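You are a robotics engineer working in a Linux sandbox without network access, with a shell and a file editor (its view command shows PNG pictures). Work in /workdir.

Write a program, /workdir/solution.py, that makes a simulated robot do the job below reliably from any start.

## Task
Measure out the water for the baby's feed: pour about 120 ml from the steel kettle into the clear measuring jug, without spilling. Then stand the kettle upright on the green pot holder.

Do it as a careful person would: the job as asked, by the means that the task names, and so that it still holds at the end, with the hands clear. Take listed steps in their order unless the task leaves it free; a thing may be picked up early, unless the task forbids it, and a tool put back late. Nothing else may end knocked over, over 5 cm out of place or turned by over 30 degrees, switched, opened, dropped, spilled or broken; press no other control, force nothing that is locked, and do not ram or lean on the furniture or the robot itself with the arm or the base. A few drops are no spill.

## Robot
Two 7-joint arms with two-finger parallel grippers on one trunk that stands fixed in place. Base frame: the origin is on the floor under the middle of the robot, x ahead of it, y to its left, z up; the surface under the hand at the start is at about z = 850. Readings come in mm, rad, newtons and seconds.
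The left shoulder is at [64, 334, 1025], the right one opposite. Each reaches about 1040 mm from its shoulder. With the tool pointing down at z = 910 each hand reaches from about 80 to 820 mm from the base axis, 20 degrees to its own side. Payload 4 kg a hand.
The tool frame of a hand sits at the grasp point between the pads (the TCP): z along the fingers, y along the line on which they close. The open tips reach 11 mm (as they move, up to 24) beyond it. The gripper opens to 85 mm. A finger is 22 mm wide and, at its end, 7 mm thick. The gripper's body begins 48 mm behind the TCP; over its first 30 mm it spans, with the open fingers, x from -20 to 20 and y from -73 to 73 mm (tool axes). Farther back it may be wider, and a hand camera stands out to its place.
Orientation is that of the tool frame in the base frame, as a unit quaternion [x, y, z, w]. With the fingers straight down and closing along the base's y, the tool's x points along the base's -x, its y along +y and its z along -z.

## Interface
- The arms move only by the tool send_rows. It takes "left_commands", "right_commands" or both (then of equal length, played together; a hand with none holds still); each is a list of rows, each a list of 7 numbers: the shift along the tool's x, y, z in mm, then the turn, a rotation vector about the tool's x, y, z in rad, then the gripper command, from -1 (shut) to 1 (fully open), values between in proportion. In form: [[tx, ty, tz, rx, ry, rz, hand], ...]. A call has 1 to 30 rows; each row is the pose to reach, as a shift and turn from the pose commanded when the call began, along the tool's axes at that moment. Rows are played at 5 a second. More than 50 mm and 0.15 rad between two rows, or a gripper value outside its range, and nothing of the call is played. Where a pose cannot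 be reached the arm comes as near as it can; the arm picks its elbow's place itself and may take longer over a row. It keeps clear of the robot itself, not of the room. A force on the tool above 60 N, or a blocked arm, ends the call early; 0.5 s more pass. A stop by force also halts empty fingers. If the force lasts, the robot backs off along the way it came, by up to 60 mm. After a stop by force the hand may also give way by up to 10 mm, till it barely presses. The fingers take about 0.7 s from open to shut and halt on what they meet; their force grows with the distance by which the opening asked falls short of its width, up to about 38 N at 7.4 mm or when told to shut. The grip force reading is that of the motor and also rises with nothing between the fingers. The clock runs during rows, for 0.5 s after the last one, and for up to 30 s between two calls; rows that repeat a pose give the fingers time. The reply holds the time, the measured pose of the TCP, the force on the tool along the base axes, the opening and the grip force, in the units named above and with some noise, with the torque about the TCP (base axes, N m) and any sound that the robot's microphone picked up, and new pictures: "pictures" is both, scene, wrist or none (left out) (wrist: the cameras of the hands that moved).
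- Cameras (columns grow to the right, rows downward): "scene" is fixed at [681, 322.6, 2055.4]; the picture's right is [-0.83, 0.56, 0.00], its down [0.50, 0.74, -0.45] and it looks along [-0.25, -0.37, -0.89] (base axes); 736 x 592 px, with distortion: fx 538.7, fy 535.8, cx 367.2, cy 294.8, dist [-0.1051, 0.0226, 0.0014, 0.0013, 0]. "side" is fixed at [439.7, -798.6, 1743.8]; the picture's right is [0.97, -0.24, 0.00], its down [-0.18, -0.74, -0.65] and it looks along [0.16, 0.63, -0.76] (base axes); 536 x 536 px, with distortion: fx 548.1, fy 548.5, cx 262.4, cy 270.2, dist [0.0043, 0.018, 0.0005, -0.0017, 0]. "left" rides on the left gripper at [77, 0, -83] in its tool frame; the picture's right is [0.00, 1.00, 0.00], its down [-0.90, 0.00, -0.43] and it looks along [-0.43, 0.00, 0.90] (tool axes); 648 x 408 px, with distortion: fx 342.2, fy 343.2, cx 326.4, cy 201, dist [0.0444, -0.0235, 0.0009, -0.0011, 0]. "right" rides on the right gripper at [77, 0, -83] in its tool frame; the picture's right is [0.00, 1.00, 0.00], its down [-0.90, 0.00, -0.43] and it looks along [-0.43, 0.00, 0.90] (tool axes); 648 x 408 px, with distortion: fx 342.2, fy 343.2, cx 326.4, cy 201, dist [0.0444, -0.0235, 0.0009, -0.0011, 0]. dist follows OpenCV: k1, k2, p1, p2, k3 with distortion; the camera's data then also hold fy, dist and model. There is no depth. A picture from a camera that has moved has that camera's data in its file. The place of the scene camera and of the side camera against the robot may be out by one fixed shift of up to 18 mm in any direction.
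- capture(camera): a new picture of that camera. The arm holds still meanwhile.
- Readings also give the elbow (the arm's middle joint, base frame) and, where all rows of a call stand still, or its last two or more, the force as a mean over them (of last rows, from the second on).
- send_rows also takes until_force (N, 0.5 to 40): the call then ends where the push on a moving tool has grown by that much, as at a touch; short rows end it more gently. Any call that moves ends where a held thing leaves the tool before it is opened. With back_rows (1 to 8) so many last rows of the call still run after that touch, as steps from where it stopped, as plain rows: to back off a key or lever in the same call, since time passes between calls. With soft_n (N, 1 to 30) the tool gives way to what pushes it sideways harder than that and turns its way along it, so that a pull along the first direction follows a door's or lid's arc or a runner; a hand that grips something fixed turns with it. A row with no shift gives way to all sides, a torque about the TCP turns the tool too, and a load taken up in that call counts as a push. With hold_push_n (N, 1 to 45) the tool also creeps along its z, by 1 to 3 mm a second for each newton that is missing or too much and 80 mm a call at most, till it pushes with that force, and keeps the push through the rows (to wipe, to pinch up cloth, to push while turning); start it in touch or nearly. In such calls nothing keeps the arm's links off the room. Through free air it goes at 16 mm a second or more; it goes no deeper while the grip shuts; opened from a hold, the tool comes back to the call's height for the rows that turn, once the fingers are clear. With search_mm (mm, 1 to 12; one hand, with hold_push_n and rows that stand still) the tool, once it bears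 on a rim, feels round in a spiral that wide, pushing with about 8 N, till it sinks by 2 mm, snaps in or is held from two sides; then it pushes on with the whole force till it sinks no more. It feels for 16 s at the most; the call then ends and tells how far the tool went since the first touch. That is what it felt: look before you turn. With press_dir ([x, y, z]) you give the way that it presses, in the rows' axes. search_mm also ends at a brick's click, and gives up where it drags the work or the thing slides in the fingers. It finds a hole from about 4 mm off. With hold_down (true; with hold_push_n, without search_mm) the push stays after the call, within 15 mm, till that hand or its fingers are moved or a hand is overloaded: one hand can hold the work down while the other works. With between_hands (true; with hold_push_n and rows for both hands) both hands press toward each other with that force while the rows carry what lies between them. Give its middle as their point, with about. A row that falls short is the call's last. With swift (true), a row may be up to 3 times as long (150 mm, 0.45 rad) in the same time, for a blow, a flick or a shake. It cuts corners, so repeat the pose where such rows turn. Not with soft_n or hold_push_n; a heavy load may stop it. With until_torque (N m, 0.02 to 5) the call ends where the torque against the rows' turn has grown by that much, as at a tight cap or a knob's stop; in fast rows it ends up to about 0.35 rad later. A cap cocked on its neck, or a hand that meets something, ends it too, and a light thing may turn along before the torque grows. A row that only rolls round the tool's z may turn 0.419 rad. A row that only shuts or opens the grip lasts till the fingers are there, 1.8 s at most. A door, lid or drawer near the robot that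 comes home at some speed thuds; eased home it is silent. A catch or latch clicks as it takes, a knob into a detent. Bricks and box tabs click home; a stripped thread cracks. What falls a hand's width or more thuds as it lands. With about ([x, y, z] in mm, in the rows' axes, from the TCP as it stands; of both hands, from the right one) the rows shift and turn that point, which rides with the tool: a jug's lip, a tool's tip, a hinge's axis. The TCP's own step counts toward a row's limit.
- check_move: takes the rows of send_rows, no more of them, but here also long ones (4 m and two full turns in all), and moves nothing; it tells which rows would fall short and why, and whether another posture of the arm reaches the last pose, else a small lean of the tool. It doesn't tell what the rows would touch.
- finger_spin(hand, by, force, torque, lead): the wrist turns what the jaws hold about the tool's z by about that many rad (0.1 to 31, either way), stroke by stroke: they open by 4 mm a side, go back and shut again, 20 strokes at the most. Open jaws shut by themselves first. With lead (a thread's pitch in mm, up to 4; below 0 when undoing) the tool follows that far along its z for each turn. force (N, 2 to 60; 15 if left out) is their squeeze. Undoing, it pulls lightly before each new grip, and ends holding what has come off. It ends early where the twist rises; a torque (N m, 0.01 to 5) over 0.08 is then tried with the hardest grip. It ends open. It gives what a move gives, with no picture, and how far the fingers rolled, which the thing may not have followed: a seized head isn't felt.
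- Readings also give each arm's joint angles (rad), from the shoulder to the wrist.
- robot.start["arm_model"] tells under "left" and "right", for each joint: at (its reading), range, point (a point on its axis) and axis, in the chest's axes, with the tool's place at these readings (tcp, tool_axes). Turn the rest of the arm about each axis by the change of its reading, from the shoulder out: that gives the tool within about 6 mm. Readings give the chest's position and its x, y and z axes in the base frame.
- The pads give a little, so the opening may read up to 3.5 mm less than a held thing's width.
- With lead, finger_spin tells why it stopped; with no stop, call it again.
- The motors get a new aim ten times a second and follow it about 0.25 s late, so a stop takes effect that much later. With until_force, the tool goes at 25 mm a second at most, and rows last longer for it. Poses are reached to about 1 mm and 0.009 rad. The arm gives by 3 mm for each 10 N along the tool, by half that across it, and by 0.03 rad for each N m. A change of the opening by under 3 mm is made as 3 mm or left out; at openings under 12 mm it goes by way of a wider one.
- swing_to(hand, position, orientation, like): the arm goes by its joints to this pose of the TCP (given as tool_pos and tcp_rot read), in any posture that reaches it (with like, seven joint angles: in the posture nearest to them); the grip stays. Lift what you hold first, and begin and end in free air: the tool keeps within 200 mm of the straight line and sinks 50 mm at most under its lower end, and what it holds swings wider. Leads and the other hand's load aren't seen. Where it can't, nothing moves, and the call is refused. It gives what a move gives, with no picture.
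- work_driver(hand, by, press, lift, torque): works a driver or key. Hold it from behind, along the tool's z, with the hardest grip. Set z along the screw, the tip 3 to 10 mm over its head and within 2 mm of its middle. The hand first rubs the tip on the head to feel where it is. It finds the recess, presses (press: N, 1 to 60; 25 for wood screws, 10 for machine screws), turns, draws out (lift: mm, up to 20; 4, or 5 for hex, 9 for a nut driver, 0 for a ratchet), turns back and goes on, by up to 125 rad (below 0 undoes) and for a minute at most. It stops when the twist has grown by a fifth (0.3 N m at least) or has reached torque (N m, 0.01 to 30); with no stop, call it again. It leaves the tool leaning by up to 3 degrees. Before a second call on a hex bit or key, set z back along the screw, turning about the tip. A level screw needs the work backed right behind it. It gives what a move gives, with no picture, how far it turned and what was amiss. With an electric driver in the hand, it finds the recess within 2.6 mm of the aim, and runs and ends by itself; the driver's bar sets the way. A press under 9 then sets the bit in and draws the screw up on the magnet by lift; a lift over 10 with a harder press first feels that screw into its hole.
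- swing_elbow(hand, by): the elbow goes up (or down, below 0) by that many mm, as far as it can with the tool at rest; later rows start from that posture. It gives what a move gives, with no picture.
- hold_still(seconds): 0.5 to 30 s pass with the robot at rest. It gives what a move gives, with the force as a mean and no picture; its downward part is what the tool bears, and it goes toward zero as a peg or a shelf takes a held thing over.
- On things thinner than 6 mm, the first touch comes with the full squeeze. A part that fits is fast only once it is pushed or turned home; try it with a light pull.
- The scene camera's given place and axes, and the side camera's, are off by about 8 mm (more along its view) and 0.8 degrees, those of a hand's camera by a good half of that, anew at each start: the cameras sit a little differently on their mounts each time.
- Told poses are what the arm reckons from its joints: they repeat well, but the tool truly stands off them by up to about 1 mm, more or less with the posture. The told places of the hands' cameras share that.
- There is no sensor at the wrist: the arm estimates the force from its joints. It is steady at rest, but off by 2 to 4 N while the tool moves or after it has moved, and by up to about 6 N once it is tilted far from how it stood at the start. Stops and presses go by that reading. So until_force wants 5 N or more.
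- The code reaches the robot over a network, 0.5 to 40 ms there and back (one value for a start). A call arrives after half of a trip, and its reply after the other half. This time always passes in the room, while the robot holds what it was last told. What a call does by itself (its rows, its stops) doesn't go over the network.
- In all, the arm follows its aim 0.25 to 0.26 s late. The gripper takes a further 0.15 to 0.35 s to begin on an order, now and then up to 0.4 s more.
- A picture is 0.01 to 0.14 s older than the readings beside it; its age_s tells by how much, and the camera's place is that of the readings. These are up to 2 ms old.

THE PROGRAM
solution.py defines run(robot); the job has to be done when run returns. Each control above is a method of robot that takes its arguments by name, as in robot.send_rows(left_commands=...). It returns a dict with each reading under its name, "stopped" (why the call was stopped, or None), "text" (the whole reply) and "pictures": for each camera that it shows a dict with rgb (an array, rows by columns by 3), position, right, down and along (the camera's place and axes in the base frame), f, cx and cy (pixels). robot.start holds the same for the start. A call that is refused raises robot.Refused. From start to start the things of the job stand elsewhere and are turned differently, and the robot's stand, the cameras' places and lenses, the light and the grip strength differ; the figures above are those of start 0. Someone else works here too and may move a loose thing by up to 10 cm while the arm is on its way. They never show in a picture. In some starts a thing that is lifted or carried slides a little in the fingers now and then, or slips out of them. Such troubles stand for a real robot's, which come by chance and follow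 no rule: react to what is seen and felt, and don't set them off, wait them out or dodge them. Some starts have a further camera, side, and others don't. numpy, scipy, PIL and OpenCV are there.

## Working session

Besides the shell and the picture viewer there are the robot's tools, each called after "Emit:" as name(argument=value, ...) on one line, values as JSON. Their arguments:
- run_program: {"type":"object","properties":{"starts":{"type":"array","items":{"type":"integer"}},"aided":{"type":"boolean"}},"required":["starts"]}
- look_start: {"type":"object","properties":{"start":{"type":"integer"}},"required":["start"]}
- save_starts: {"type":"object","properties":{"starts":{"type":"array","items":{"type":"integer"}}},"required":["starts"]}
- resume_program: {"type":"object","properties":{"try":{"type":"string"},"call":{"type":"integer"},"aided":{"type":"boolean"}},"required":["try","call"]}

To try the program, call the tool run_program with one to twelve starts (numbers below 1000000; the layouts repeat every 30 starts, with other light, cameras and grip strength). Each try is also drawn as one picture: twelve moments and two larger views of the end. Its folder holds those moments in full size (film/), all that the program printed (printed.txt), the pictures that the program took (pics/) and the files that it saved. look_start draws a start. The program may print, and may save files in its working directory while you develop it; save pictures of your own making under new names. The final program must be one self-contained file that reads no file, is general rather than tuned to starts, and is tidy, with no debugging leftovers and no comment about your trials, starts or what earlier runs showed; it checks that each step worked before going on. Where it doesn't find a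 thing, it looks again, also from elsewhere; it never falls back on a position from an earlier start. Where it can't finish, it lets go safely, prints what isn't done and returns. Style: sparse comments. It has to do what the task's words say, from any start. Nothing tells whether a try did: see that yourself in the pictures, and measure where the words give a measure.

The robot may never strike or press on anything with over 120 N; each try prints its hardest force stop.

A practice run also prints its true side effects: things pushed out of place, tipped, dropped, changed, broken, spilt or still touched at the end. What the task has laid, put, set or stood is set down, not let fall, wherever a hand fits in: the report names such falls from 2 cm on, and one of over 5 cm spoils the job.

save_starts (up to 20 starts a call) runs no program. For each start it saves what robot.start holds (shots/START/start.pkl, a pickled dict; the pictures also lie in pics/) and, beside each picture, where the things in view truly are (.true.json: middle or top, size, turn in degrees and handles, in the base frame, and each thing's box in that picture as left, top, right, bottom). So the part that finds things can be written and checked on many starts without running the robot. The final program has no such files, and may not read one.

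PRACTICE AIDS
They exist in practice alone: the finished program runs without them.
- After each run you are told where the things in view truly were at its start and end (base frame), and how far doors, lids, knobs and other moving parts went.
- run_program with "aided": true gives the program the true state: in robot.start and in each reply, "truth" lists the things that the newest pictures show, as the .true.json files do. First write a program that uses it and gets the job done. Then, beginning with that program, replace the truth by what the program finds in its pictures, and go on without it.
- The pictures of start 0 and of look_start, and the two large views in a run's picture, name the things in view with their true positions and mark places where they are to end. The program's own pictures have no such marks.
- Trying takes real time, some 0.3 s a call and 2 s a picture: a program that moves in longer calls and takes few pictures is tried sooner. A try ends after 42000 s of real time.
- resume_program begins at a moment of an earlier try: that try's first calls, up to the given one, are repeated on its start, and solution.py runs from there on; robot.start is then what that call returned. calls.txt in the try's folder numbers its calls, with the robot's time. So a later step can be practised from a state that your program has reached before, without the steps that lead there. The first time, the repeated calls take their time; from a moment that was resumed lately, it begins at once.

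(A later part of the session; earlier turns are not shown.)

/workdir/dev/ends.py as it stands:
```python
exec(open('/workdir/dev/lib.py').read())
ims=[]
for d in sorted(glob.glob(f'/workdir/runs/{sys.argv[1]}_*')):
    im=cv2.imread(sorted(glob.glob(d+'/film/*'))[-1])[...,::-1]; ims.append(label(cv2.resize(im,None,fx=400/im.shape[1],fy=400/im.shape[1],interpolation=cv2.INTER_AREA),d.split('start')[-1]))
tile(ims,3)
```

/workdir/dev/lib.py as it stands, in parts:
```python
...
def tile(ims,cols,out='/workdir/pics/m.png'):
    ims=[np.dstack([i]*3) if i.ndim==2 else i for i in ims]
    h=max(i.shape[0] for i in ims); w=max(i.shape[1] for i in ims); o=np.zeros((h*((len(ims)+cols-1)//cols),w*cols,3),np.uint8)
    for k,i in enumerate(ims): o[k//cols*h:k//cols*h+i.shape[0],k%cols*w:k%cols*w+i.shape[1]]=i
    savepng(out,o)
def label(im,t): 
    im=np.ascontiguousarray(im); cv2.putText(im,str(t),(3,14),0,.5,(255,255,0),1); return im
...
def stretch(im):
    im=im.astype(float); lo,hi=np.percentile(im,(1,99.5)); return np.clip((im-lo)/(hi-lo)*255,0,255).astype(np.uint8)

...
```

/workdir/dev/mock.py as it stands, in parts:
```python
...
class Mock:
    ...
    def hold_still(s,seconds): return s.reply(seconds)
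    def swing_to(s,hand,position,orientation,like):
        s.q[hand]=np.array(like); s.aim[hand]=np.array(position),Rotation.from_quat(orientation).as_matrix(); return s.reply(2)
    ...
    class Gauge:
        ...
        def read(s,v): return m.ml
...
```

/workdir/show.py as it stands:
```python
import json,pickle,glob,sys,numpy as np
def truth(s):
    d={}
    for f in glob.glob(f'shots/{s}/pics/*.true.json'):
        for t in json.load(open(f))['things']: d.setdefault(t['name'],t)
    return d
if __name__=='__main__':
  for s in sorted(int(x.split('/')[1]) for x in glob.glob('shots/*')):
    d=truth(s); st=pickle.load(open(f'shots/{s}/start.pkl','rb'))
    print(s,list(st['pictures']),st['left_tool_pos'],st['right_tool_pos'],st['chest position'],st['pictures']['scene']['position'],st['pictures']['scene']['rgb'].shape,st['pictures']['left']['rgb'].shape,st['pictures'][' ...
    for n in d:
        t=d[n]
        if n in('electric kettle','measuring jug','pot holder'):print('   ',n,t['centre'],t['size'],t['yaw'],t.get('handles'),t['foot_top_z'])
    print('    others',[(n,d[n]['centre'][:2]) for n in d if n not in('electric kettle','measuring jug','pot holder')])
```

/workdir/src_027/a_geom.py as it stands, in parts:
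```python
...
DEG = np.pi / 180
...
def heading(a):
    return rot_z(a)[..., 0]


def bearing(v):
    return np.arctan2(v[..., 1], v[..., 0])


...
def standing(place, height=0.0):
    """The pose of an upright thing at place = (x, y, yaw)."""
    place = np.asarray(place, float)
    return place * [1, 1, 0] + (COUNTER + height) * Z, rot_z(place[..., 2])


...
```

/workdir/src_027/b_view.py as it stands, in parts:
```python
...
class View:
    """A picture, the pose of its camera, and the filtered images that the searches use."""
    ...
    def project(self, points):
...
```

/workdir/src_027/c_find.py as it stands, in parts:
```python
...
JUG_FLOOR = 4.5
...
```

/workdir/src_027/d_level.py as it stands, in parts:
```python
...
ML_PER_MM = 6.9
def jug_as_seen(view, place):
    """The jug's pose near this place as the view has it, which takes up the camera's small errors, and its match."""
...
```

Emit:
run_program(starts=[613,614,615,617,622,629,625,619,604,609,601,620])

```text
start 613: the program ran to its end; ended at 615 s after 412 calls; force stops 0; side effects: none; picture: runs/031_start613/film.png
truly, at the start (base frame, mm): electric kettle middle [713.0, -290.0, 946.0], turned -130.0 degrees; measuring jug middle [313.0, -147.0, 922.0], turned -87.0 degrees; pot holder middle [405.0, 319.0, 856.0], turned -177.0 degrees; milk powder jar middle [565.0, 152.0, 897.0], turned -90.0 degrees; baby bottle middle [550.0, -27.0, 896.0], turned -115.0 degrees; jar lid middle [532.0, 61.0, 857.0], turned -90.0 degrees; measuring scoop middle [586.0, 149.0, 891.0], turned 179.0 degrees
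truly, at the end (base frame, mm): electric kettle middle [430.0, 343.0, 956.0], turned 46.0 degrees; measuring jug middle [313.0, -147.0, 922.0], turned -87.0 degrees; pot holder middle [404.0, 319.0, 856.0], turned -177.0 degrees; kettle switch middle [487.0, 400.0, 1047.0], turned to 0.0 degrees (shut 0.0, open 12.0); kettle lid middle [412.0, 324.0, 1045.0], turned to -0.0 degrees (shut 0.0, open 80.0); onion end middle [412.0, 710.0, 868.0], turned -20.0 degrees; lemon peel middle [495.0, 710.0, 868.0], turned -65.0 degrees; chopping board middle [468.0, 737.0, 856.0], turned -88.0 degrees; kitchen scale tare button middle [95.0, -784.0, 869.0], slid to -0.0 (shut 0.0, open 2.0); kitchen scale middle [150.0, -870.0, 859.0], turned 180.0 degrees
truly, parts that move: kettle switch turns from 0 (shut) to 12 (open) degrees: 0 at the start, 0 to 0 on the way, 0 at the end; kettle lid turns from 0 (shut) to 80 (open) degrees: -0 at the start, -0 to -0 on the way, -0 at the end; ceiling light switch turns from -7 (shut) to 7 (open) degrees: 7 at the start, 7 to 7 on the way, 7 at the end; sink light switch turns from -7 (shut) to 7 (open) degrees: -7 at the start, -7 to -7 on the way, -7 at the end; left socket switch turns from -7 (shut) to 7 (open) degrees: -7 at the start, -7 to -7 on the way, -7 at the end; right socket switch turns from -7 (shut) to 7 (open) degrees: -7 at the start, -7 to -7 on the way, -7 at the end; kitchen scale tare button slides from 0 (shut) to 2 (open) mm: -0 at the start, -0 to -0 on the way, -0 at the end
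Trouble: the handle is sliding out of the jaws.
The jug holds about 116 ml.

start 614: the program ran to its end; ended at 321 s after 239 calls; force stops 0; side effects: none; picture: runs/031_start614/film.png
truly, at the start (base frame, mm): electric kettle middle [691.0, -432.0, 946.0], turned -52.0 degrees; measuring jug middle [365.0, -20.0, 922.0], turned -100.0 degrees; pot holder middle [334.0, 287.0, 856.0], turned 176.0 degrees; baby bottle middle [550.0, -27.0, 896.0], turned -115.0 degrees; milk powder jar middle [565.0, 152.0, 897.0], turned -90.0 degrees; jar lid middle [532.0, 61.0, 857.0], turned -90.0 degrees; measuring scoop middle [586.0, 149.0, 891.0], turned 179.0 degrees
truly, at the end (base frame, mm): electric kettle middle [361.0, 306.0, 956.0], turned 12.0 degrees; measuring jug middle [365.0, -20.0, 922.0], turned -100.0 degrees; pot holder middle [317.0, 285.0, 856.0], turned 175.0 degrees; onion end middle [412.0, 710.0, 868.0], turned -20.0 degrees; kettle lid middle [336.0, 300.0, 1045.0], turned to -0.0 degrees (shut 0.0, open 80.0); kettle switch middle [440.0, 323.0, 1046.0], turned to -0.0 degrees (shut 0.0, open 12.0); lemon peel middle [495.0, 710.0, 868.0], turned -65.0 degrees; chopping board middle [468.0, 737.0, 856.0], turned -88.0 degrees; kitchen scale tare button middle [95.0, -784.0, 869.0], slid to -0.0 (shut 0.0, open 2.0); kitchen scale middle [150.0, -870.0, 859.0], turned 180.0 degrees
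truly, parts that move: kitchen scale tare button slides from 0 (shut) to 2 (open) mm: -0 at the start, -0 to -0 on the way, -0 at the end; kettle lid turns from 0 (shut) to 80 (open) degrees: -0 at the start, -0 to -0 on the way, -0 at the end; kettle switch turns from 0 (shut) to 12 (open) degrees: 0 at the start, 0 to 0 on the way, -0 at the end; right socket switch turns from -7 (shut) to 7 (open) degrees: -7 at the start, -7 to -7 on the way, -7 at the end; sink light switch turns from -7 (shut) to 7 (open) degrees: -7 at the start, -7 to -7 on the way, -7 at the end
The jug holds about 123 ml.

start 615: the program ran to its end; ended at 366 s after 252 calls; force stops 0; side effects: none; picture: runs/031_start615/film.png
truly, at the start (base frame, mm): electric kettle middle [521.0, -959.0, 946.0], turned -173.0 degrees; measuring jug middle [483.0, -331.0, 922.0], turned 151.0 degrees; pot holder middle [804.0, -219.0, 856.0], turned 56.0 degrees; baby bottle middle [582.0, -550.0, 896.0], turned -160.0 degrees
truly, at the end (base frame, mm): electric kettle middle [799.0, -247.0, 956.0], turned -136.0 degrees; measuring jug middle [483.0, -331.0, 922.0], turned 151.0 degrees; pot holder middle [805.0, -218.0, 856.0], turned 56.0 degrees; baby bottle middle [582.0, -550.0, 896.0], turned -160.0 degrees; baby bottle hood middle [601.0, -631.0, 884.0], turned -115.0 degrees; teal teat ring middle [601.0, -631.0, 877.0], turned -115.0 degrees
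truly, parts that move: kettle switch turns from 0 (shut) to 12 (open) degrees: 0 at the start, 0 to 0 on the way, 0 at the end; kettle lid turns from 0 (shut) to 80 (open) degrees: -0 at the start, -0 to -0 on the way, -0 at the end; right socket switch turns from -7 (shut) to 7 (open) degrees: -7 at the start, -7 to -7 on the way, -7 at the end; left socket switch turns from -7 (shut) to 7 (open) degrees: -7 at the start, -7 to -7 on the way, -7 at the end; sink light switch turns from -7 (shut) to 7 (open) degrees: -7 at the start, -7 to -7 on the way, -7 at the end; ceiling light switch turns from -7 (shut) to 7 (open) degrees: 7 at the start, 7 to 7 on the way, 7 at the end
The jug holds about 117 ml.

start 617: the program ran to its end; ended at 418 s after 270 calls; force stops 0; side effects: none; picture: runs/031_start617/film.png
truly, at the start (base frame, mm): electric kettle middle [926.0, -268.0, 946.0], turned -118.0 degrees; measuring jug middle [614.0, -18.0, 922.0], turned 4.0 degrees; pot holder middle [804.0, 441.0, 856.0], turned -140.0 degrees; kitchen scale tare button middle [395.0, -734.0, 869.0], slid to -0.0 (shut 0.0, open 2.0)
truly, at the end (base frame, mm): electric kettle middle [780.0, 426.0, 957.0], turned -136.0 degrees; measuring jug middle [614.0, -18.0, 922.0], turned 4.0 degrees; pot holder middle [806.0, 440.0, 856.0], turned -139.0 degrees; kitchen scale tare button middle [395.0, -734.0, 869.0], slid to -0.0 (shut 0.0, open 2.0); kitchen scale middle [450.0, -820.0, 859.0], turned 180.0 degrees; tea towel middle [169.0, -842.0, 869.0], its own corners [[134.0, -734.0, 851.0], [66.0, -851.0, 851.0], [327.0, -844.0, 851.0], [227.0, -814.0, 873.0]], 20% lying open
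truly, parts that move: kitchen scale tare button slides from 0 (shut) to 2 (open) mm: -0 at the start, -0 to -0 on the way, -0 at the end; kettle lid turns from 0 (shut) to 80 (open) degrees: -0 at the start, -0 to -0 on the way, -0 at the end; kettle switch turns from 0 (shut) to 12 (open) degrees: 0 at the start, 0 to 0 on the way, 0 at the end; timer dial turns from 0 (shut) to 355 (open) degrees: 0 at the start, 0 to 0 on the way, 0 at the end
The jug holds about 122 ml.

start 622: the program ran to its end; ended at 364 s after 247 calls; force stops 0; side effects: none; picture: runs/031_start622/film.png
truly, at the start (base frame, mm): electric kettle middle [632.0, -187.0, 946.0], turned 116.0 degrees; measuring jug middle [688.0, 84.0, 922.0], turned -109.0 degrees; pot holder middle [634.0, 438.0, 856.0], turned -123.0 degrees; kitchen scale tare button middle [395.0, -734.0, 869.0], slid to -0.0 (shut 0.0, open 2.0)
truly, at the end (base frame, mm): electric kettle middle [592.0, 446.0, 956.0], turned 164.0 degrees; measuring jug middle [688.0, 84.0, 922.0], turned -109.0 degrees; pot holder middle [636.0, 436.0, 856.0], turned -123.0 degrees; kettle switch middle [514.0, 470.0, 1046.0], turned to -0.0 degrees (shut 0.0, open 12.0); kitchen scale tare button middle [395.0, -734.0, 869.0], slid to -0.0 (shut 0.0, open 2.0); kettle lid middle [616.0, 439.0, 1045.0], turned to -0.0 degrees (shut 0.0, open 80.0); kitchen scale middle [450.0, -820.0, 859.0], turned 180.0 degrees; tea towel middle [169.0, -842.0, 869.0], its own corners [[134.0, -734.0, 851.0], [66.0, -851.0, 851.0], [327.0, -844.0, 851.0], [227.0, -814.0, 873.0]], 20% lying open
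truly, parts that move: kitchen scale tare button slides from 0 (shut) to 2 (open) mm: -0 at the start, -0 to -0 on the way, -0 at the end; kettle switch turns from 0 (shut) to 12 (open) degrees: 0 at the start, 0 to 0 on the way, -0 at the end; kettle lid turns from 0 (shut) to 80 (open) degrees: -0 at the start, -0 to -0 on the way, -0 at the end
The jug holds about 117 ml.

start 629: the program ran to its end; ended at 402 s after 276 calls; force stops 0; side effects: none; picture: runs/031_start629/film.png
truly, at the start (base frame, mm): electric kettle middle [848.0, -343.0, 946.0], turned -105.0 degrees; measuring jug middle [620.0, -81.0, 922.0], turned -47.0 degrees; pot holder middle [795.0, 330.0, 856.0], turned -168.0 degrees; kitchen scale tare button middle [395.0, -784.0, 869.0], slid to -0.0 (shut 0.0, open 2.0)
truly, at the end (base frame, mm): electric kettle middle [773.0, 329.0, 957.0], turned -135.0 degrees; measuring jug middle [620.0, -81.0, 922.0], turned -47.0 degrees; pot holder middle [795.0, 329.0, 856.0], turned -168.0 degrees; kitchen scale tare button middle [395.0, -784.0, 869.0], slid to -0.0 (shut 0.0, open 2.0); kitchen scale middle [450.0, -870.0, 859.0], turned 180.0 degrees; tea towel middle [169.0, -892.0, 869.0], its own corners [[134.0, -784.0, 851.0], [66.0, -901.0, 851.0], [327.0, -894.0, 851.0], [227.0, -864.0, 873.0]], 20% lying open
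truly, parts that move: kitchen scale tare button slides from 0 (shut) to 2 (open) mm: -0 at the start, -0 to -0 on the way, -0 at the end; kettle lid turns from 0 (shut) to 80 (open) degrees: -0 at the start, -0 to -0 on the way, -0 at the end; kettle switch turns from 0 (shut) to 12 (open) degrees: 0 at the start, 0 to 0 on the way, 0 at the end; timer dial turns from 0 (shut) to 355 (open) degrees: 0 at the start, 0 to 0 on the way, 0 at the end
The jug holds about 119 ml.

start 625: the program ran to its end; ended at 457 s after 294 calls; force stops 0; side effects: none; picture: runs/031_start625/film.png
truly, at the start (base frame, mm): electric kettle middle [952.0, -193.0, 946.0], turned -121.0 degrees; measuring jug middle [564.0, -21.0, 922.0], turned -12.0 degrees; pot holder middle [612.0, 476.0, 856.0], turned -65.0 degrees; kitchen scale tare button middle [345.0, -684.0, 869.0], slid to -0.0 (shut 0.0, open 2.0); kitchen scale middle [400.0, -770.0, 859.0], turned 180.0 degrees
truly, at the end (base frame, mm): electric kettle middle [624.0, 446.0, 957.0], turned -45.0 degrees; measuring jug middle [564.0, -21.0, 922.0], turned -12.0 degrees; pot holder middle [613.0, 475.0, 856.0], turned -64.0 degrees; kitchen scale tare button middle [345.0, -684.0, 869.0], slid to -0.0 (shut 0.0, open 2.0); kettle lid middle [603.0, 466.0, 1045.0], turned to -0.0 degrees (shut 0.0, open 80.0); kitchen scale middle [400.0, -770.0, 859.0], turned 180.0 degrees; tea towel middle [119.0, -792.0, 869.0], its own corners [[84.0, -684.0, 851.0], [16.0, -801.0, 851.0], [277.0, -794.0, 851.0], [177.0, -764.0, 873.0]], 20% lying open; timer dial middle [260.0, -950.0, 898.0], turned to 0.0 degrees (shut 0.0, open 355.0)
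truly, parts that move: kitchen scale tare button slides from 0 (shut) to 2 (open) mm: -0 at the start, -0 to -0 on the way, -0 at the end; timer dial turns from 0 (shut) to 355 (open) degrees: 0 at the start, 0 to 0 on the way, 0 at the end; kettle lid turns from 0 (shut) to 80 (open) degrees: -0 at the start, -0 to -0 on the way, -0 at the end; kettle switch turns from 0 (shut) to 12 (open) degrees: 0 at the start, 0 to 0 on the way, 0 at the end
The jug holds about 121 ml.

start 619: the program ran to its end; ended at 332 s after 230 calls; force stops 0; side effects: none; picture: runs/031_start619/film.png
truly, at the start (base frame, mm): electric kettle middle [604.0, -830.0, 946.0], turned 52.0 degrees; measuring jug middle [347.0, -522.0, 922.0], turned -137.0 degrees; pot holder middle [756.0, -106.0, 856.0], turned -178.0 degrees
truly, at the end (base frame, mm): electric kettle middle [747.0, -65.0, 956.0], turned 103.0 degrees; measuring jug middle [347.0, -522.0, 922.0], turned -137.0 degrees; pot holder middle [758.0, -108.0, 856.0], turned -178.0 degrees; baby bottle middle [618.0, -514.0, 896.0], turned -160.0 degrees; baby bottle hood middle [636.0, -596.0, 884.0], turned -115.0 degrees
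truly, parts that move: kettle lid turns from 0 (shut) to 80 (open) degrees: -0 at the start, -0 to -0 on the way, -0 at the end; kettle switch turns from 0 (shut) to 12 (open) degrees: 0 at the start, 0 to 0 on the way, -0 at the end
The jug holds about 116 ml.

start 604: the program ran to its end; ended at 312 s after 214 calls; force stops 0; side effects: none; picture: runs/031_start604/film.png
truly, at the start (base frame, mm): electric kettle middle [662.0, -254.0, 946.0], turned 74.0 degrees; measuring jug middle [562.0, 74.0, 922.0], turned -54.0 degrees; pot holder middle [548.0, 320.0, 856.0], turned -65.0 degrees; kitchen scale tare button middle [295.0, -684.0, 869.0], slid to -0.0 (shut 0.0, open 2.0); kitchen scale middle [350.0, -770.0, 859.0], turned 180.0 degrees
truly, at the end (base frame, mm): electric kettle middle [504.0, 320.0, 956.0], turned -180.0 degrees; measuring jug middle [562.0, 74.0, 922.0], turned -54.0 degrees; pot holder middle [549.0, 320.0, 856.0], turned -65.0 degrees; kitchen scale tare button middle [295.0, -684.0, 869.0], slid to -0.0 (shut 0.0, open 2.0); kettle switch middle [423.0, 321.0, 1047.0], turned to 0.0 degrees (shut 0.0, open 12.0); kitchen scale middle [350.0, -770.0, 859.0], turned 180.0 degrees; kettle lid middle [530.0, 320.0, 1045.0], turned to -0.0 degrees (shut 0.0, open 80.0); tea towel middle [69.0, -792.0, 869.0], its own corners [[34.0, -684.0, 851.0], [-34.0, -801.0, 851.0], [227.0, -794.0, 851.0], [127.0, -763.0, 873.0]], 20% lying open
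truly, parts that move: kitchen scale tare button slides from 0 (shut) to 2 (open) mm: -0 at the start, -0 to -0 on the way, -0 at the end; kettle switch turns from 0 (shut) to 12 (open) degrees: 0 at the start, 0 to 0 on the way, 0 at the end; kettle lid turns from 0 (shut) to 80 (open) degrees: -0 at the start, -0 to -0 on the way, -0 at the end
The jug holds about 118 ml.

start 609: the program ran to its end; ended at 397 s after 277 calls; force stops 0; side effects: none; picture: runs/031_start609/film.png
truly, at the start (base frame, mm): electric kettle middle [709.0, -273.0, 946.0], turned -162.0 degrees; measuring jug middle [579.0, 26.0, 922.0], turned 159.0 degrees; pot holder middle [633.0, 342.0, 856.0], turned -99.0 degrees; kitchen scale tare button middle [345.0, -784.0, 869.0], slid to -0.0 (shut 0.0, open 2.0); kettle switch middle [634.0, -298.0, 1038.0], turned to 0.0 degrees (shut 0.0, open 12.0)
truly, at the end (base frame, mm): electric kettle middle [624.0, 318.0, 957.0], turned -74.0 degrees; measuring jug middle [579.0, 26.0, 922.0], turned 159.0 degrees; pot holder middle [634.0, 341.0, 856.0], turned -98.0 degrees; kitchen scale tare button middle [345.0, -784.0, 869.0], slid to -0.0 (shut 0.0, open 2.0); kitchen scale middle [400.0, -870.0, 859.0], turned 180.0 degrees; kettle lid middle [616.0, 346.0, 1045.0], turned to -0.0 degrees (shut 0.0, open 80.0)
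truly, parts that move: kitchen scale tare button slides from 0 (shut) to 2 (open) mm: -0 at the start, -0 to -0 on the way, -0 at the end; kettle switch turns from 0 (shut) to 12 (open) degrees: 0 at the start, 0 to 0 on the way, 0 at the end; kettle lid turns from 0 (shut) to 80 (open) degrees: -0 at the start, -0 to -0 on the way, -0 at the end
The jug holds about 119 ml.

start 601: the program ran to its end; ended at 373 s after 256 calls; force stops 0; side effects: none; picture: runs/031_start601/film.png
truly, at the start (base frame, mm): electric kettle middle [869.0, -300.0, 946.0], turned -102.0 degrees; measuring jug middle [566.0, -147.0, 922.0], turned -150.0 degrees; pot holder middle [613.0, 480.0, 856.0], turned 128.0 degrees; kitchen scale tare button middle [345.0, -684.0, 869.0], slid to -0.0 (shut 0.0, open 2.0); kitchen scale middle [400.0, -770.0, 859.0], turned 180.0 degrees
truly, at the end (base frame, mm): electric kettle middle [645.0, 467.0, 956.0], turned -46.0 degrees; measuring jug middle [566.0, -147.0, 922.0], turned -150.0 degrees; pot holder middle [614.0, 482.0, 856.0], turned 129.0 degrees; kitchen scale tare button middle [345.0, -684.0, 869.0], slid to -0.0 (shut 0.0, open 2.0); kettle lid middle [628.0, 486.0, 1045.0], turned to -0.0 degrees (shut 0.0, open 80.0); kitchen scale middle [400.0, -770.0, 859.0], turned 180.0 degrees; tea towel middle [119.0, -792.0, 869.0], its own corners [[84.0, -684.0, 851.0], [16.0, -801.0, 851.0], [277.0, -794.0, 851.0], [177.0, -764.0, 873.0]], 20% lying open; timer dial middle [260.0, -950.0, 898.0], turned to 0.0 degrees (shut 0.0, open 355.0)
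truly, parts that move: kitchen scale tare button slides from 0 (shut) to 2 (open) mm: -0 at the start, -0 to -0 on the way, -0 at the end; timer dial turns from 0 (shut) to 355 (open) degrees: 0 at the start, 0 to 0 on the way, 0 at the end; kettle switch turns from 0 (shut) to 12 (open) degrees: 0 at the start, 0 to 0 on the way, 0 at the end; kettle lid turns from 0 (shut) to 80 (open) degrees: -0 at the start, -0 to -0 on the way, -0 at the end
The jug holds about 120 ml.

start 620: the program ran to its end; ended at 296 s after 209 calls; force stops 0; side effects: none; picture: runs/031_start620/film.png
truly, at the start (base frame, mm): electric kettle middle [699.0, -309.0, 946.0], turned 180.0 degrees; measuring jug middle [654.0, 39.0, 922.0], turned -177.0 degrees; pot holder middle [643.0, 254.0, 856.0], turned -116.0 degrees; kitchen scale tare button middle [395.0, -734.0, 869.0], slid to -0.0 (shut 0.0, open 2.0); kettle switch middle [619.0, -308.0, 1038.0], turned to 0.0 degrees (shut 0.0, open 12.0); kitchen scale middle [450.0, -820.0, 859.0], turned 180.0 degrees
truly, at the end (base frame, mm): electric kettle middle [605.0, 269.0, 956.0], turned -180.0 degrees; measuring jug middle [654.0, 39.0, 922.0], turned -177.0 degrees; pot holder middle [644.0, 255.0, 856.0], turned -116.0 degrees; kitchen scale tare button middle [395.0, -734.0, 869.0], slid to -0.0 (shut 0.0, open 2.0); kitchen scale middle [450.0, -820.0, 859.0], turned 180.0 degrees; tea towel middle [169.0, -842.0, 869.0], its own corners [[134.0, -734.0, 851.0], [66.0, -851.0, 851.0], [327.0, -844.0, 851.0], [227.0, -814.0, 873.0]], 20% lying open; kettle switch middle [524.0, 270.0, 1047.0], turned to 0.0 degrees (shut 0.0, open 12.0)
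truly, parts that move: kitchen scale tare button slides from 0 (shut) to 2 (open) mm: -0 at the start, -0 to -0 on the way, -0 at the end; kettle switch turns from 0 (shut) to 12 (open) degrees: 0 at the start, 0 to 0 on the way, 0 at the end; kettle lid turns from 0 (shut) to 80 (open) degrees: -0 at the start, -0 to -0 on the way, -0 at the end
The jug holds about 115 ml.
```

```bash
cd /workdir; export OMP_NUM_THREADS=1; cmp solution.py runs/031_start613/solution.py && echo same; cp solution.py final_031.py; python dev/ends.py 031; cp pics/m.png pics/ends031.png; cat dev/bands.py; for d in runs/031_*; do echo $d $(ls $d/pics/*.png | wc -l); done; awk '{printf "%s ",substr($4,1,2)}' runs/031_start613/calls.txt | fold -w 200; echo; ls runs/031_start613/pics/*.png | xargs -n1 basename | grep -v "scene\|side" | tr '\n' ' '
```

```text
same
exec(open('/workdir/dev/lib.py').read())
ims=[]
for name,jug,W in pours():
    if not name.startswith(sys.argv[1]+'/'): continue
    g=Gauge(W[0],jug,0); v=W[-1]; ml=g.read(v); foot=g.pose[0]
    a=bearing(v.eye-foot)+np.arange(-60,60,.75)*DEG; z=np.arange(40,-6,-.25)
    P=foot+(46.5+.07*(z[:,None,None]-JUG_FLOOR))*heading(a)+z[:,None,None]*Z; uv=v.project(P).astype(np.float32)
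    pair=stretch(np.hstack([cv2.remap(x.rgb,uv[...,0],uv[...,1],cv2.INTER_CUBIC) for x in (W[0],v)]))
    for d in (0,120/ML_PER_MM): r=int((40-JUG_FLOOR-d)*4); pair[r,155:172]=(255,0,0); pair[r,-10:]=(255,0,0)
    ims.append(label(np.pad(pair,((0,4),(0,6),(0,0))),'%s %.0f'%(name,ml or -1)))
tile(ims,3)
runs/031_start601 134
runs/031_start604 117
runs/031_start609 148
runs/031_start613 217
runs/031_start614 138
runs/031_start615 130
runs/031_start617 134
runs/031_start619 124
runs/031_start620 118
runs/031_start622 131
runs/031_start625 148
runs/031_start629 142
ca ca sw sw sw sw sw sw ca ca sw ca ho ca sw sw ca ho ca sw ca ho ca sw ca ca ca ca sw sw sw ca ca ca se ca ca se se se se se ca ca sw sw sw sw sw sw sw sw sw sw sw sw ho ca ca ca se se ca ca ca se ca
 ca ca se ca ca ca se ca ca ca se ca ca ca se ca ca ca se ca ca ca se ca ca ca se ca ca ca se ca ca ca se ca ca ca se ca ca ca se ca ca ca se ca ca ca se ca ca ca se ca ca ca se ca ca ca se ca se ho c
a ca ca se ho se ho ca ca ca se ho se ho ca ca ca se ho se ho ca ca ca se ho se ho ca ca ca se ho se ho ca ca ca se ho se ho ca ca ca se ho se ho ca ca ca se ho se ho ca ca ca se se se se se ho se se 
se sw sw sw sw ca ca se ca ca se se se se se ca ca se se sw ca sw sw sw sw sw sw sw ca ca ca se ca ca se se se se se ca ca sw sw ho ca ca ca se se ca ca ca se ca ca ca se ca ca ca se ca ca ca se ca ca
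 ca se ca ca ca se ca ca ca se ca ca ca se ca ca ca se ca ca ca se ca ca ca se ca ca ca se ca ca ca se ca ca ca se ca ca ca se ca ca ca se ca ca ca se ca ca ca se ca ca ca se ca ca ca se ca se ho ca c
a ca se ho se ho ca ca ca se ho se ho ca ca ca se ho se ho ca ca ca se ho se ho ca ho ca se se se se se ho ca ho ca sw ca ca sw sw sw sw sw sw ca ho ca ca ca ca se ca ca ca se ca se se se se ca ca se 
se sw sw sw ca ca ho ca sw sw sw sw 
000_left.png 000_right.png 016_left.png 018_left.png 022_right.png 024_right.png 027_right.png 029_right.png 041_right.png 073_left.png 078_left.png 082_left.png 086_left.png 090_left.png 094_left.png 098_left.png 102_left.png 106_left.png 110_left.png 114_left.png 118_left.png 122_left.png 126_left.png 130_left.png 134_left.png 138_left.png 142_left.png 146_left.png 150_left.png 158_left.png 166_left.png 173_left.png 181_left.png 189_left.png 196_left.png 203_left.png 210_left.png 243_right.png 252_left.png 268_right.png 273_right.png 277_right.png 281_right.png 285_right.png 289_right.png 293_right.png 297_right.png 301_right.png 305_right.png 309_right.png 313_right.png 317_right.png 321_right.png 325_right.png 329_right.png 333_right.png 337_right.png 341_right.png 345_right.png 349_right.png 353_right.png 356_right.png 363_right.png 370_right.png 377_right.png 384_right.png 386_right.png 393_right.png 395_right.png 406_right.png 408_right.png 409_right.png 413_right.png 417_right.png 429_left.png 430_left.png 432_left.png 
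```

View /workdir/pics/ends031.png

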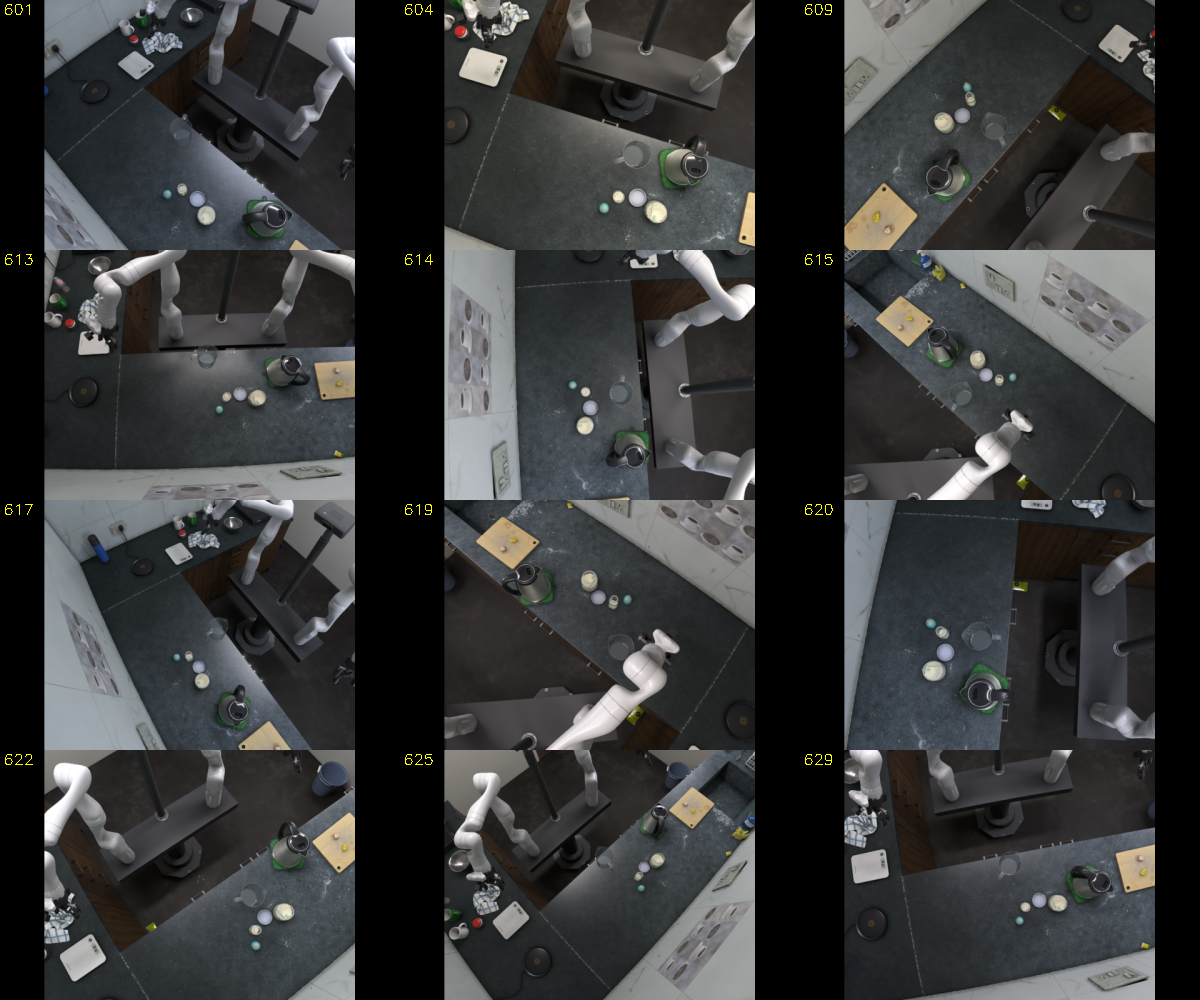

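```bash
cd /workdir; export OMP_NUM_THREADS=1; cat > dev/levels031.py <<'E'
exec(open('/workdir/dev/lib.py').read())
J={613:(313,-147,-87),614:(365,-20,-100),615:(483,-331,151),617:(614,-18,4),622:(688,84,-109),629:(620,-81,-47),625:(564,-21,-12),619:(347,-522,-137),604:(562,74,-54),609:(579,26,159),601:(566,-147,-150),620:(654,39,-177)}
ims=[]
for s,(x,y,a) in J.items():
    jug=np.r_[np.array([x,y])-14.5*heading(a*DEG)[:2],a*DEG]; groups=[]
    for f in sorted(glob.glob(f'/workdir/runs/031_start{s}/pics/*.json')):
        if 'left' in f or 'right' in f:
            p=json.load(open(f))
            if not groups or np.linalg.norm(np.subtract(p['position'],groups[-1][-1][1]['position']))>3: groups.append([])
            groups[-1].append((f,p))
    G=[g for g in groups if len(g)>8][-1]
    W=[View({**p,'rgb':cv2.imread(f[:-4]+'png')[...,::-1].copy()}) for f,p in (G[0],G[-1])]
    (foot,_),m=jug_as_seen(W[0],jug); v=W[1]
    a=bearing(v.eye-foot)+np.arange(-65,65,.55)*DEG; z=np.arange(46,-6,-.2)
    P=foot+(46.5+.07*(z[:,None,None]-JUG_FLOOR))*heading(a)+z[:,None,None]*Z; uv=v.project(P).astype(np.float32)
    pair=stretch(np.hstack([cv2.remap(w.rgb,uv[...,0],uv[...,1],cv2.INTER_CUBIC) for w in W])); n=len(a)
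    for d in (0,120/ML_PER_MM): r=int((46-JUG_FLOOR-d)*5); pair[r,n-6:n+16]=(255,0,0); pair[r,-14:]=(255,0,0)
    ims.append(label(np.pad(pair,((0,4),(0,6),(0,0))),s)); print(s,round(m,2),(foot-standing(jug)[0]).round(),Gauge(W[0],jug,0).read(v))
tile(ims,3)
E
python dev/levels031.py
```

```text
613 0.5 [ 2. -0.  2.] 115.33018354085677
614 0.76 [-0.  2. -2.] 123.18368495687321
615 0.5 [ -4. -12.  -4.] 115.21599681501682
617 0.53 [ 1. -9.  8.] 122.46438966064464
622 0.72 [ 1.  5. -2.] 119.2823383555699
629 0.73 [  2. -10.  -2.] 121.24425930326422
625 0.76 [ 4. -5. -1.] 120.44882930970498
619 0.58 [-3. -6.  1.] 116.08549119054568
604 0.68 [ -2. -12.  -6.] 118.1626574973583
609 0.84 [-3.  4. -1.] 119.48935729179506
601 0.78 [  6. -12.  -0.] 119.58875387552253
620 0.52 [-1. -4. -1.] 112.6204025315634
```

View /workdir/pics/m.png

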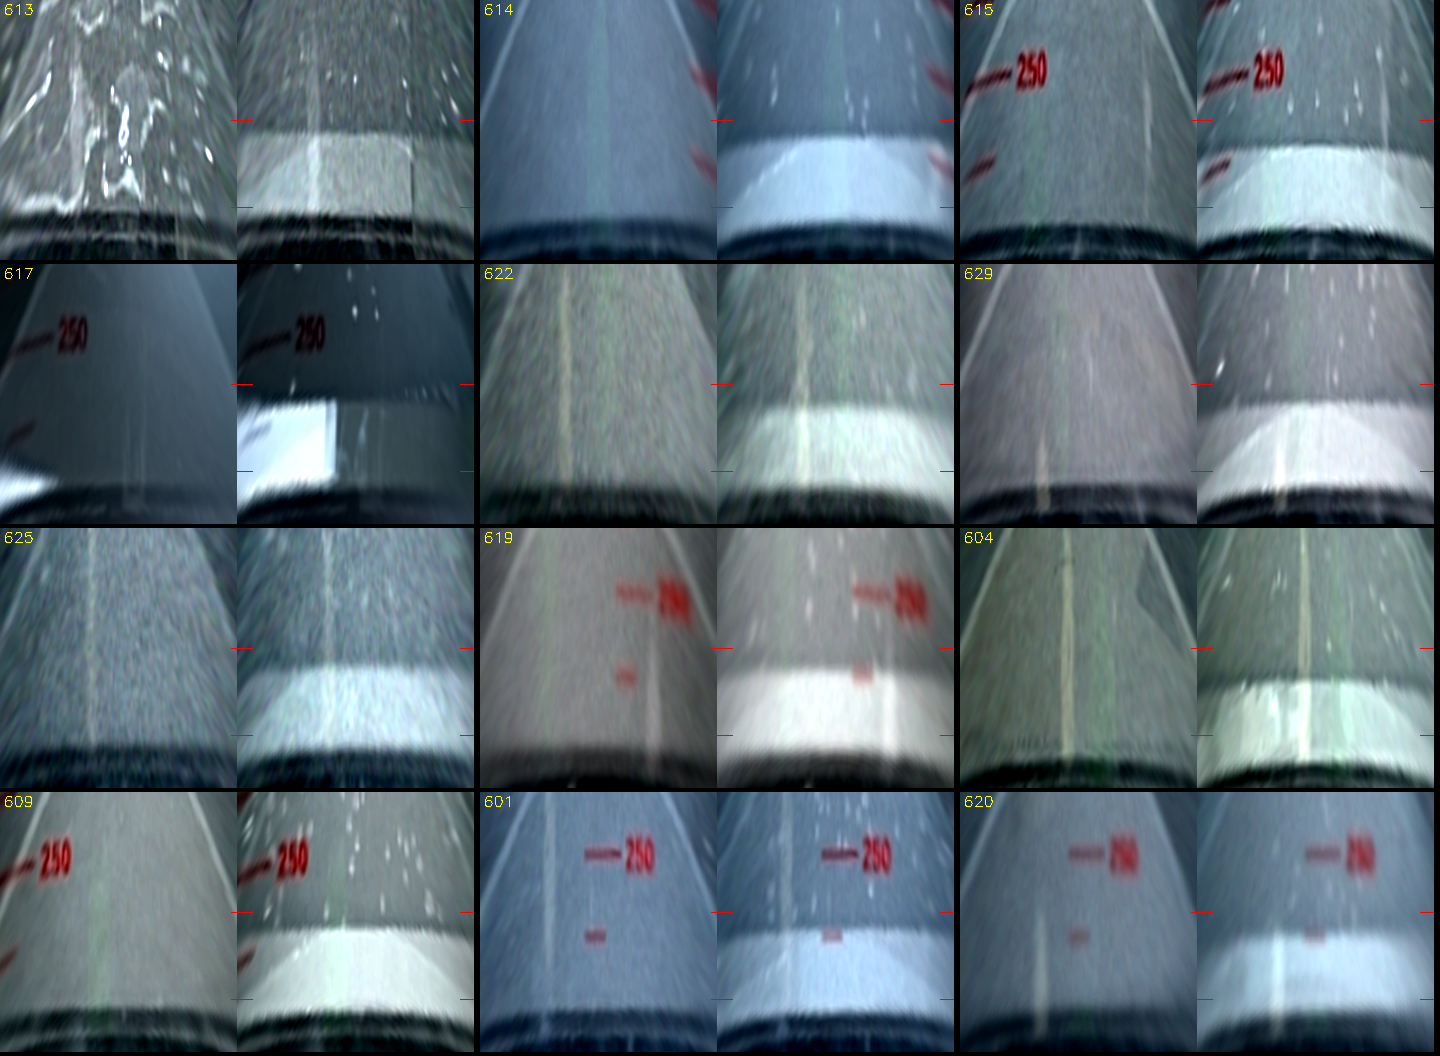

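```bash
cd /workdir; cmp solution.py runs/031_start620/solution.py && echo "identical to the tried file"; grep -n "^import\|^from" solution.py; grep -n -i "open(\|pickle\|imread\|imwrite\|truth\|debug\|TODO\|trial\|start [0-9]" solution.py; grep -n "print(" solution.py; grep -n "#" solution.py | grep -v -- "-----"; python -c "import solution; print('imports ok')"; for d in runs/031_*; do echo $d $(cat $d/printed.txt); done
```

```text
identical to the tried file
5:from collections import namedtuple
6:from itertools import product
8:import cv2
9:import numpy as np
10:from scipy import ndimage
11:from scipy.spatial import cKDTree
12:from scipy.spatial.transform import Rotation
1612:        print(f"Trouble: {trouble}.")
1623:    print(f"The jug holds about {job.ml:.0f} ml.")
1625:        print(f"Not done: that is not the {TARGET_ML} ml asked for.")
1627:        print("Not done: the kettle does not stand on the pot holder.")
518:# Outlines as upright posts: offset towards the handle, radius, height.
630:# How the handle may move in the jaws (mm and degrees), between two looks and in all, and the match that proves it.
680:        # A small change is believed at once, a large one only when a long search has found nothing better.
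735:# What a hand's camera has to show and should also show, as circles (radius, height), and from where.
imports ok
runs/031_start601 The jug holds about 120 ml.
runs/031_start604 The jug holds about 118 ml.
runs/031_start609 The jug holds about 119 ml.
runs/031_start613 Trouble: the handle is sliding out of the jaws. The jug holds about 116 ml.
runs/031_start614 The jug holds about 123 ml.
runs/031_start615 The jug holds about 117 ml.
runs/031_start617 The jug holds about 122 ml.
runs/031_start619 The jug holds about 116 ml.
runs/031_start620 The jug holds about 115 ml.
runs/031_start622 The jug holds about 117 ml.
runs/031_start625 The jug holds about 121 ml.
runs/031_start629 The jug holds about 119 ml.
```

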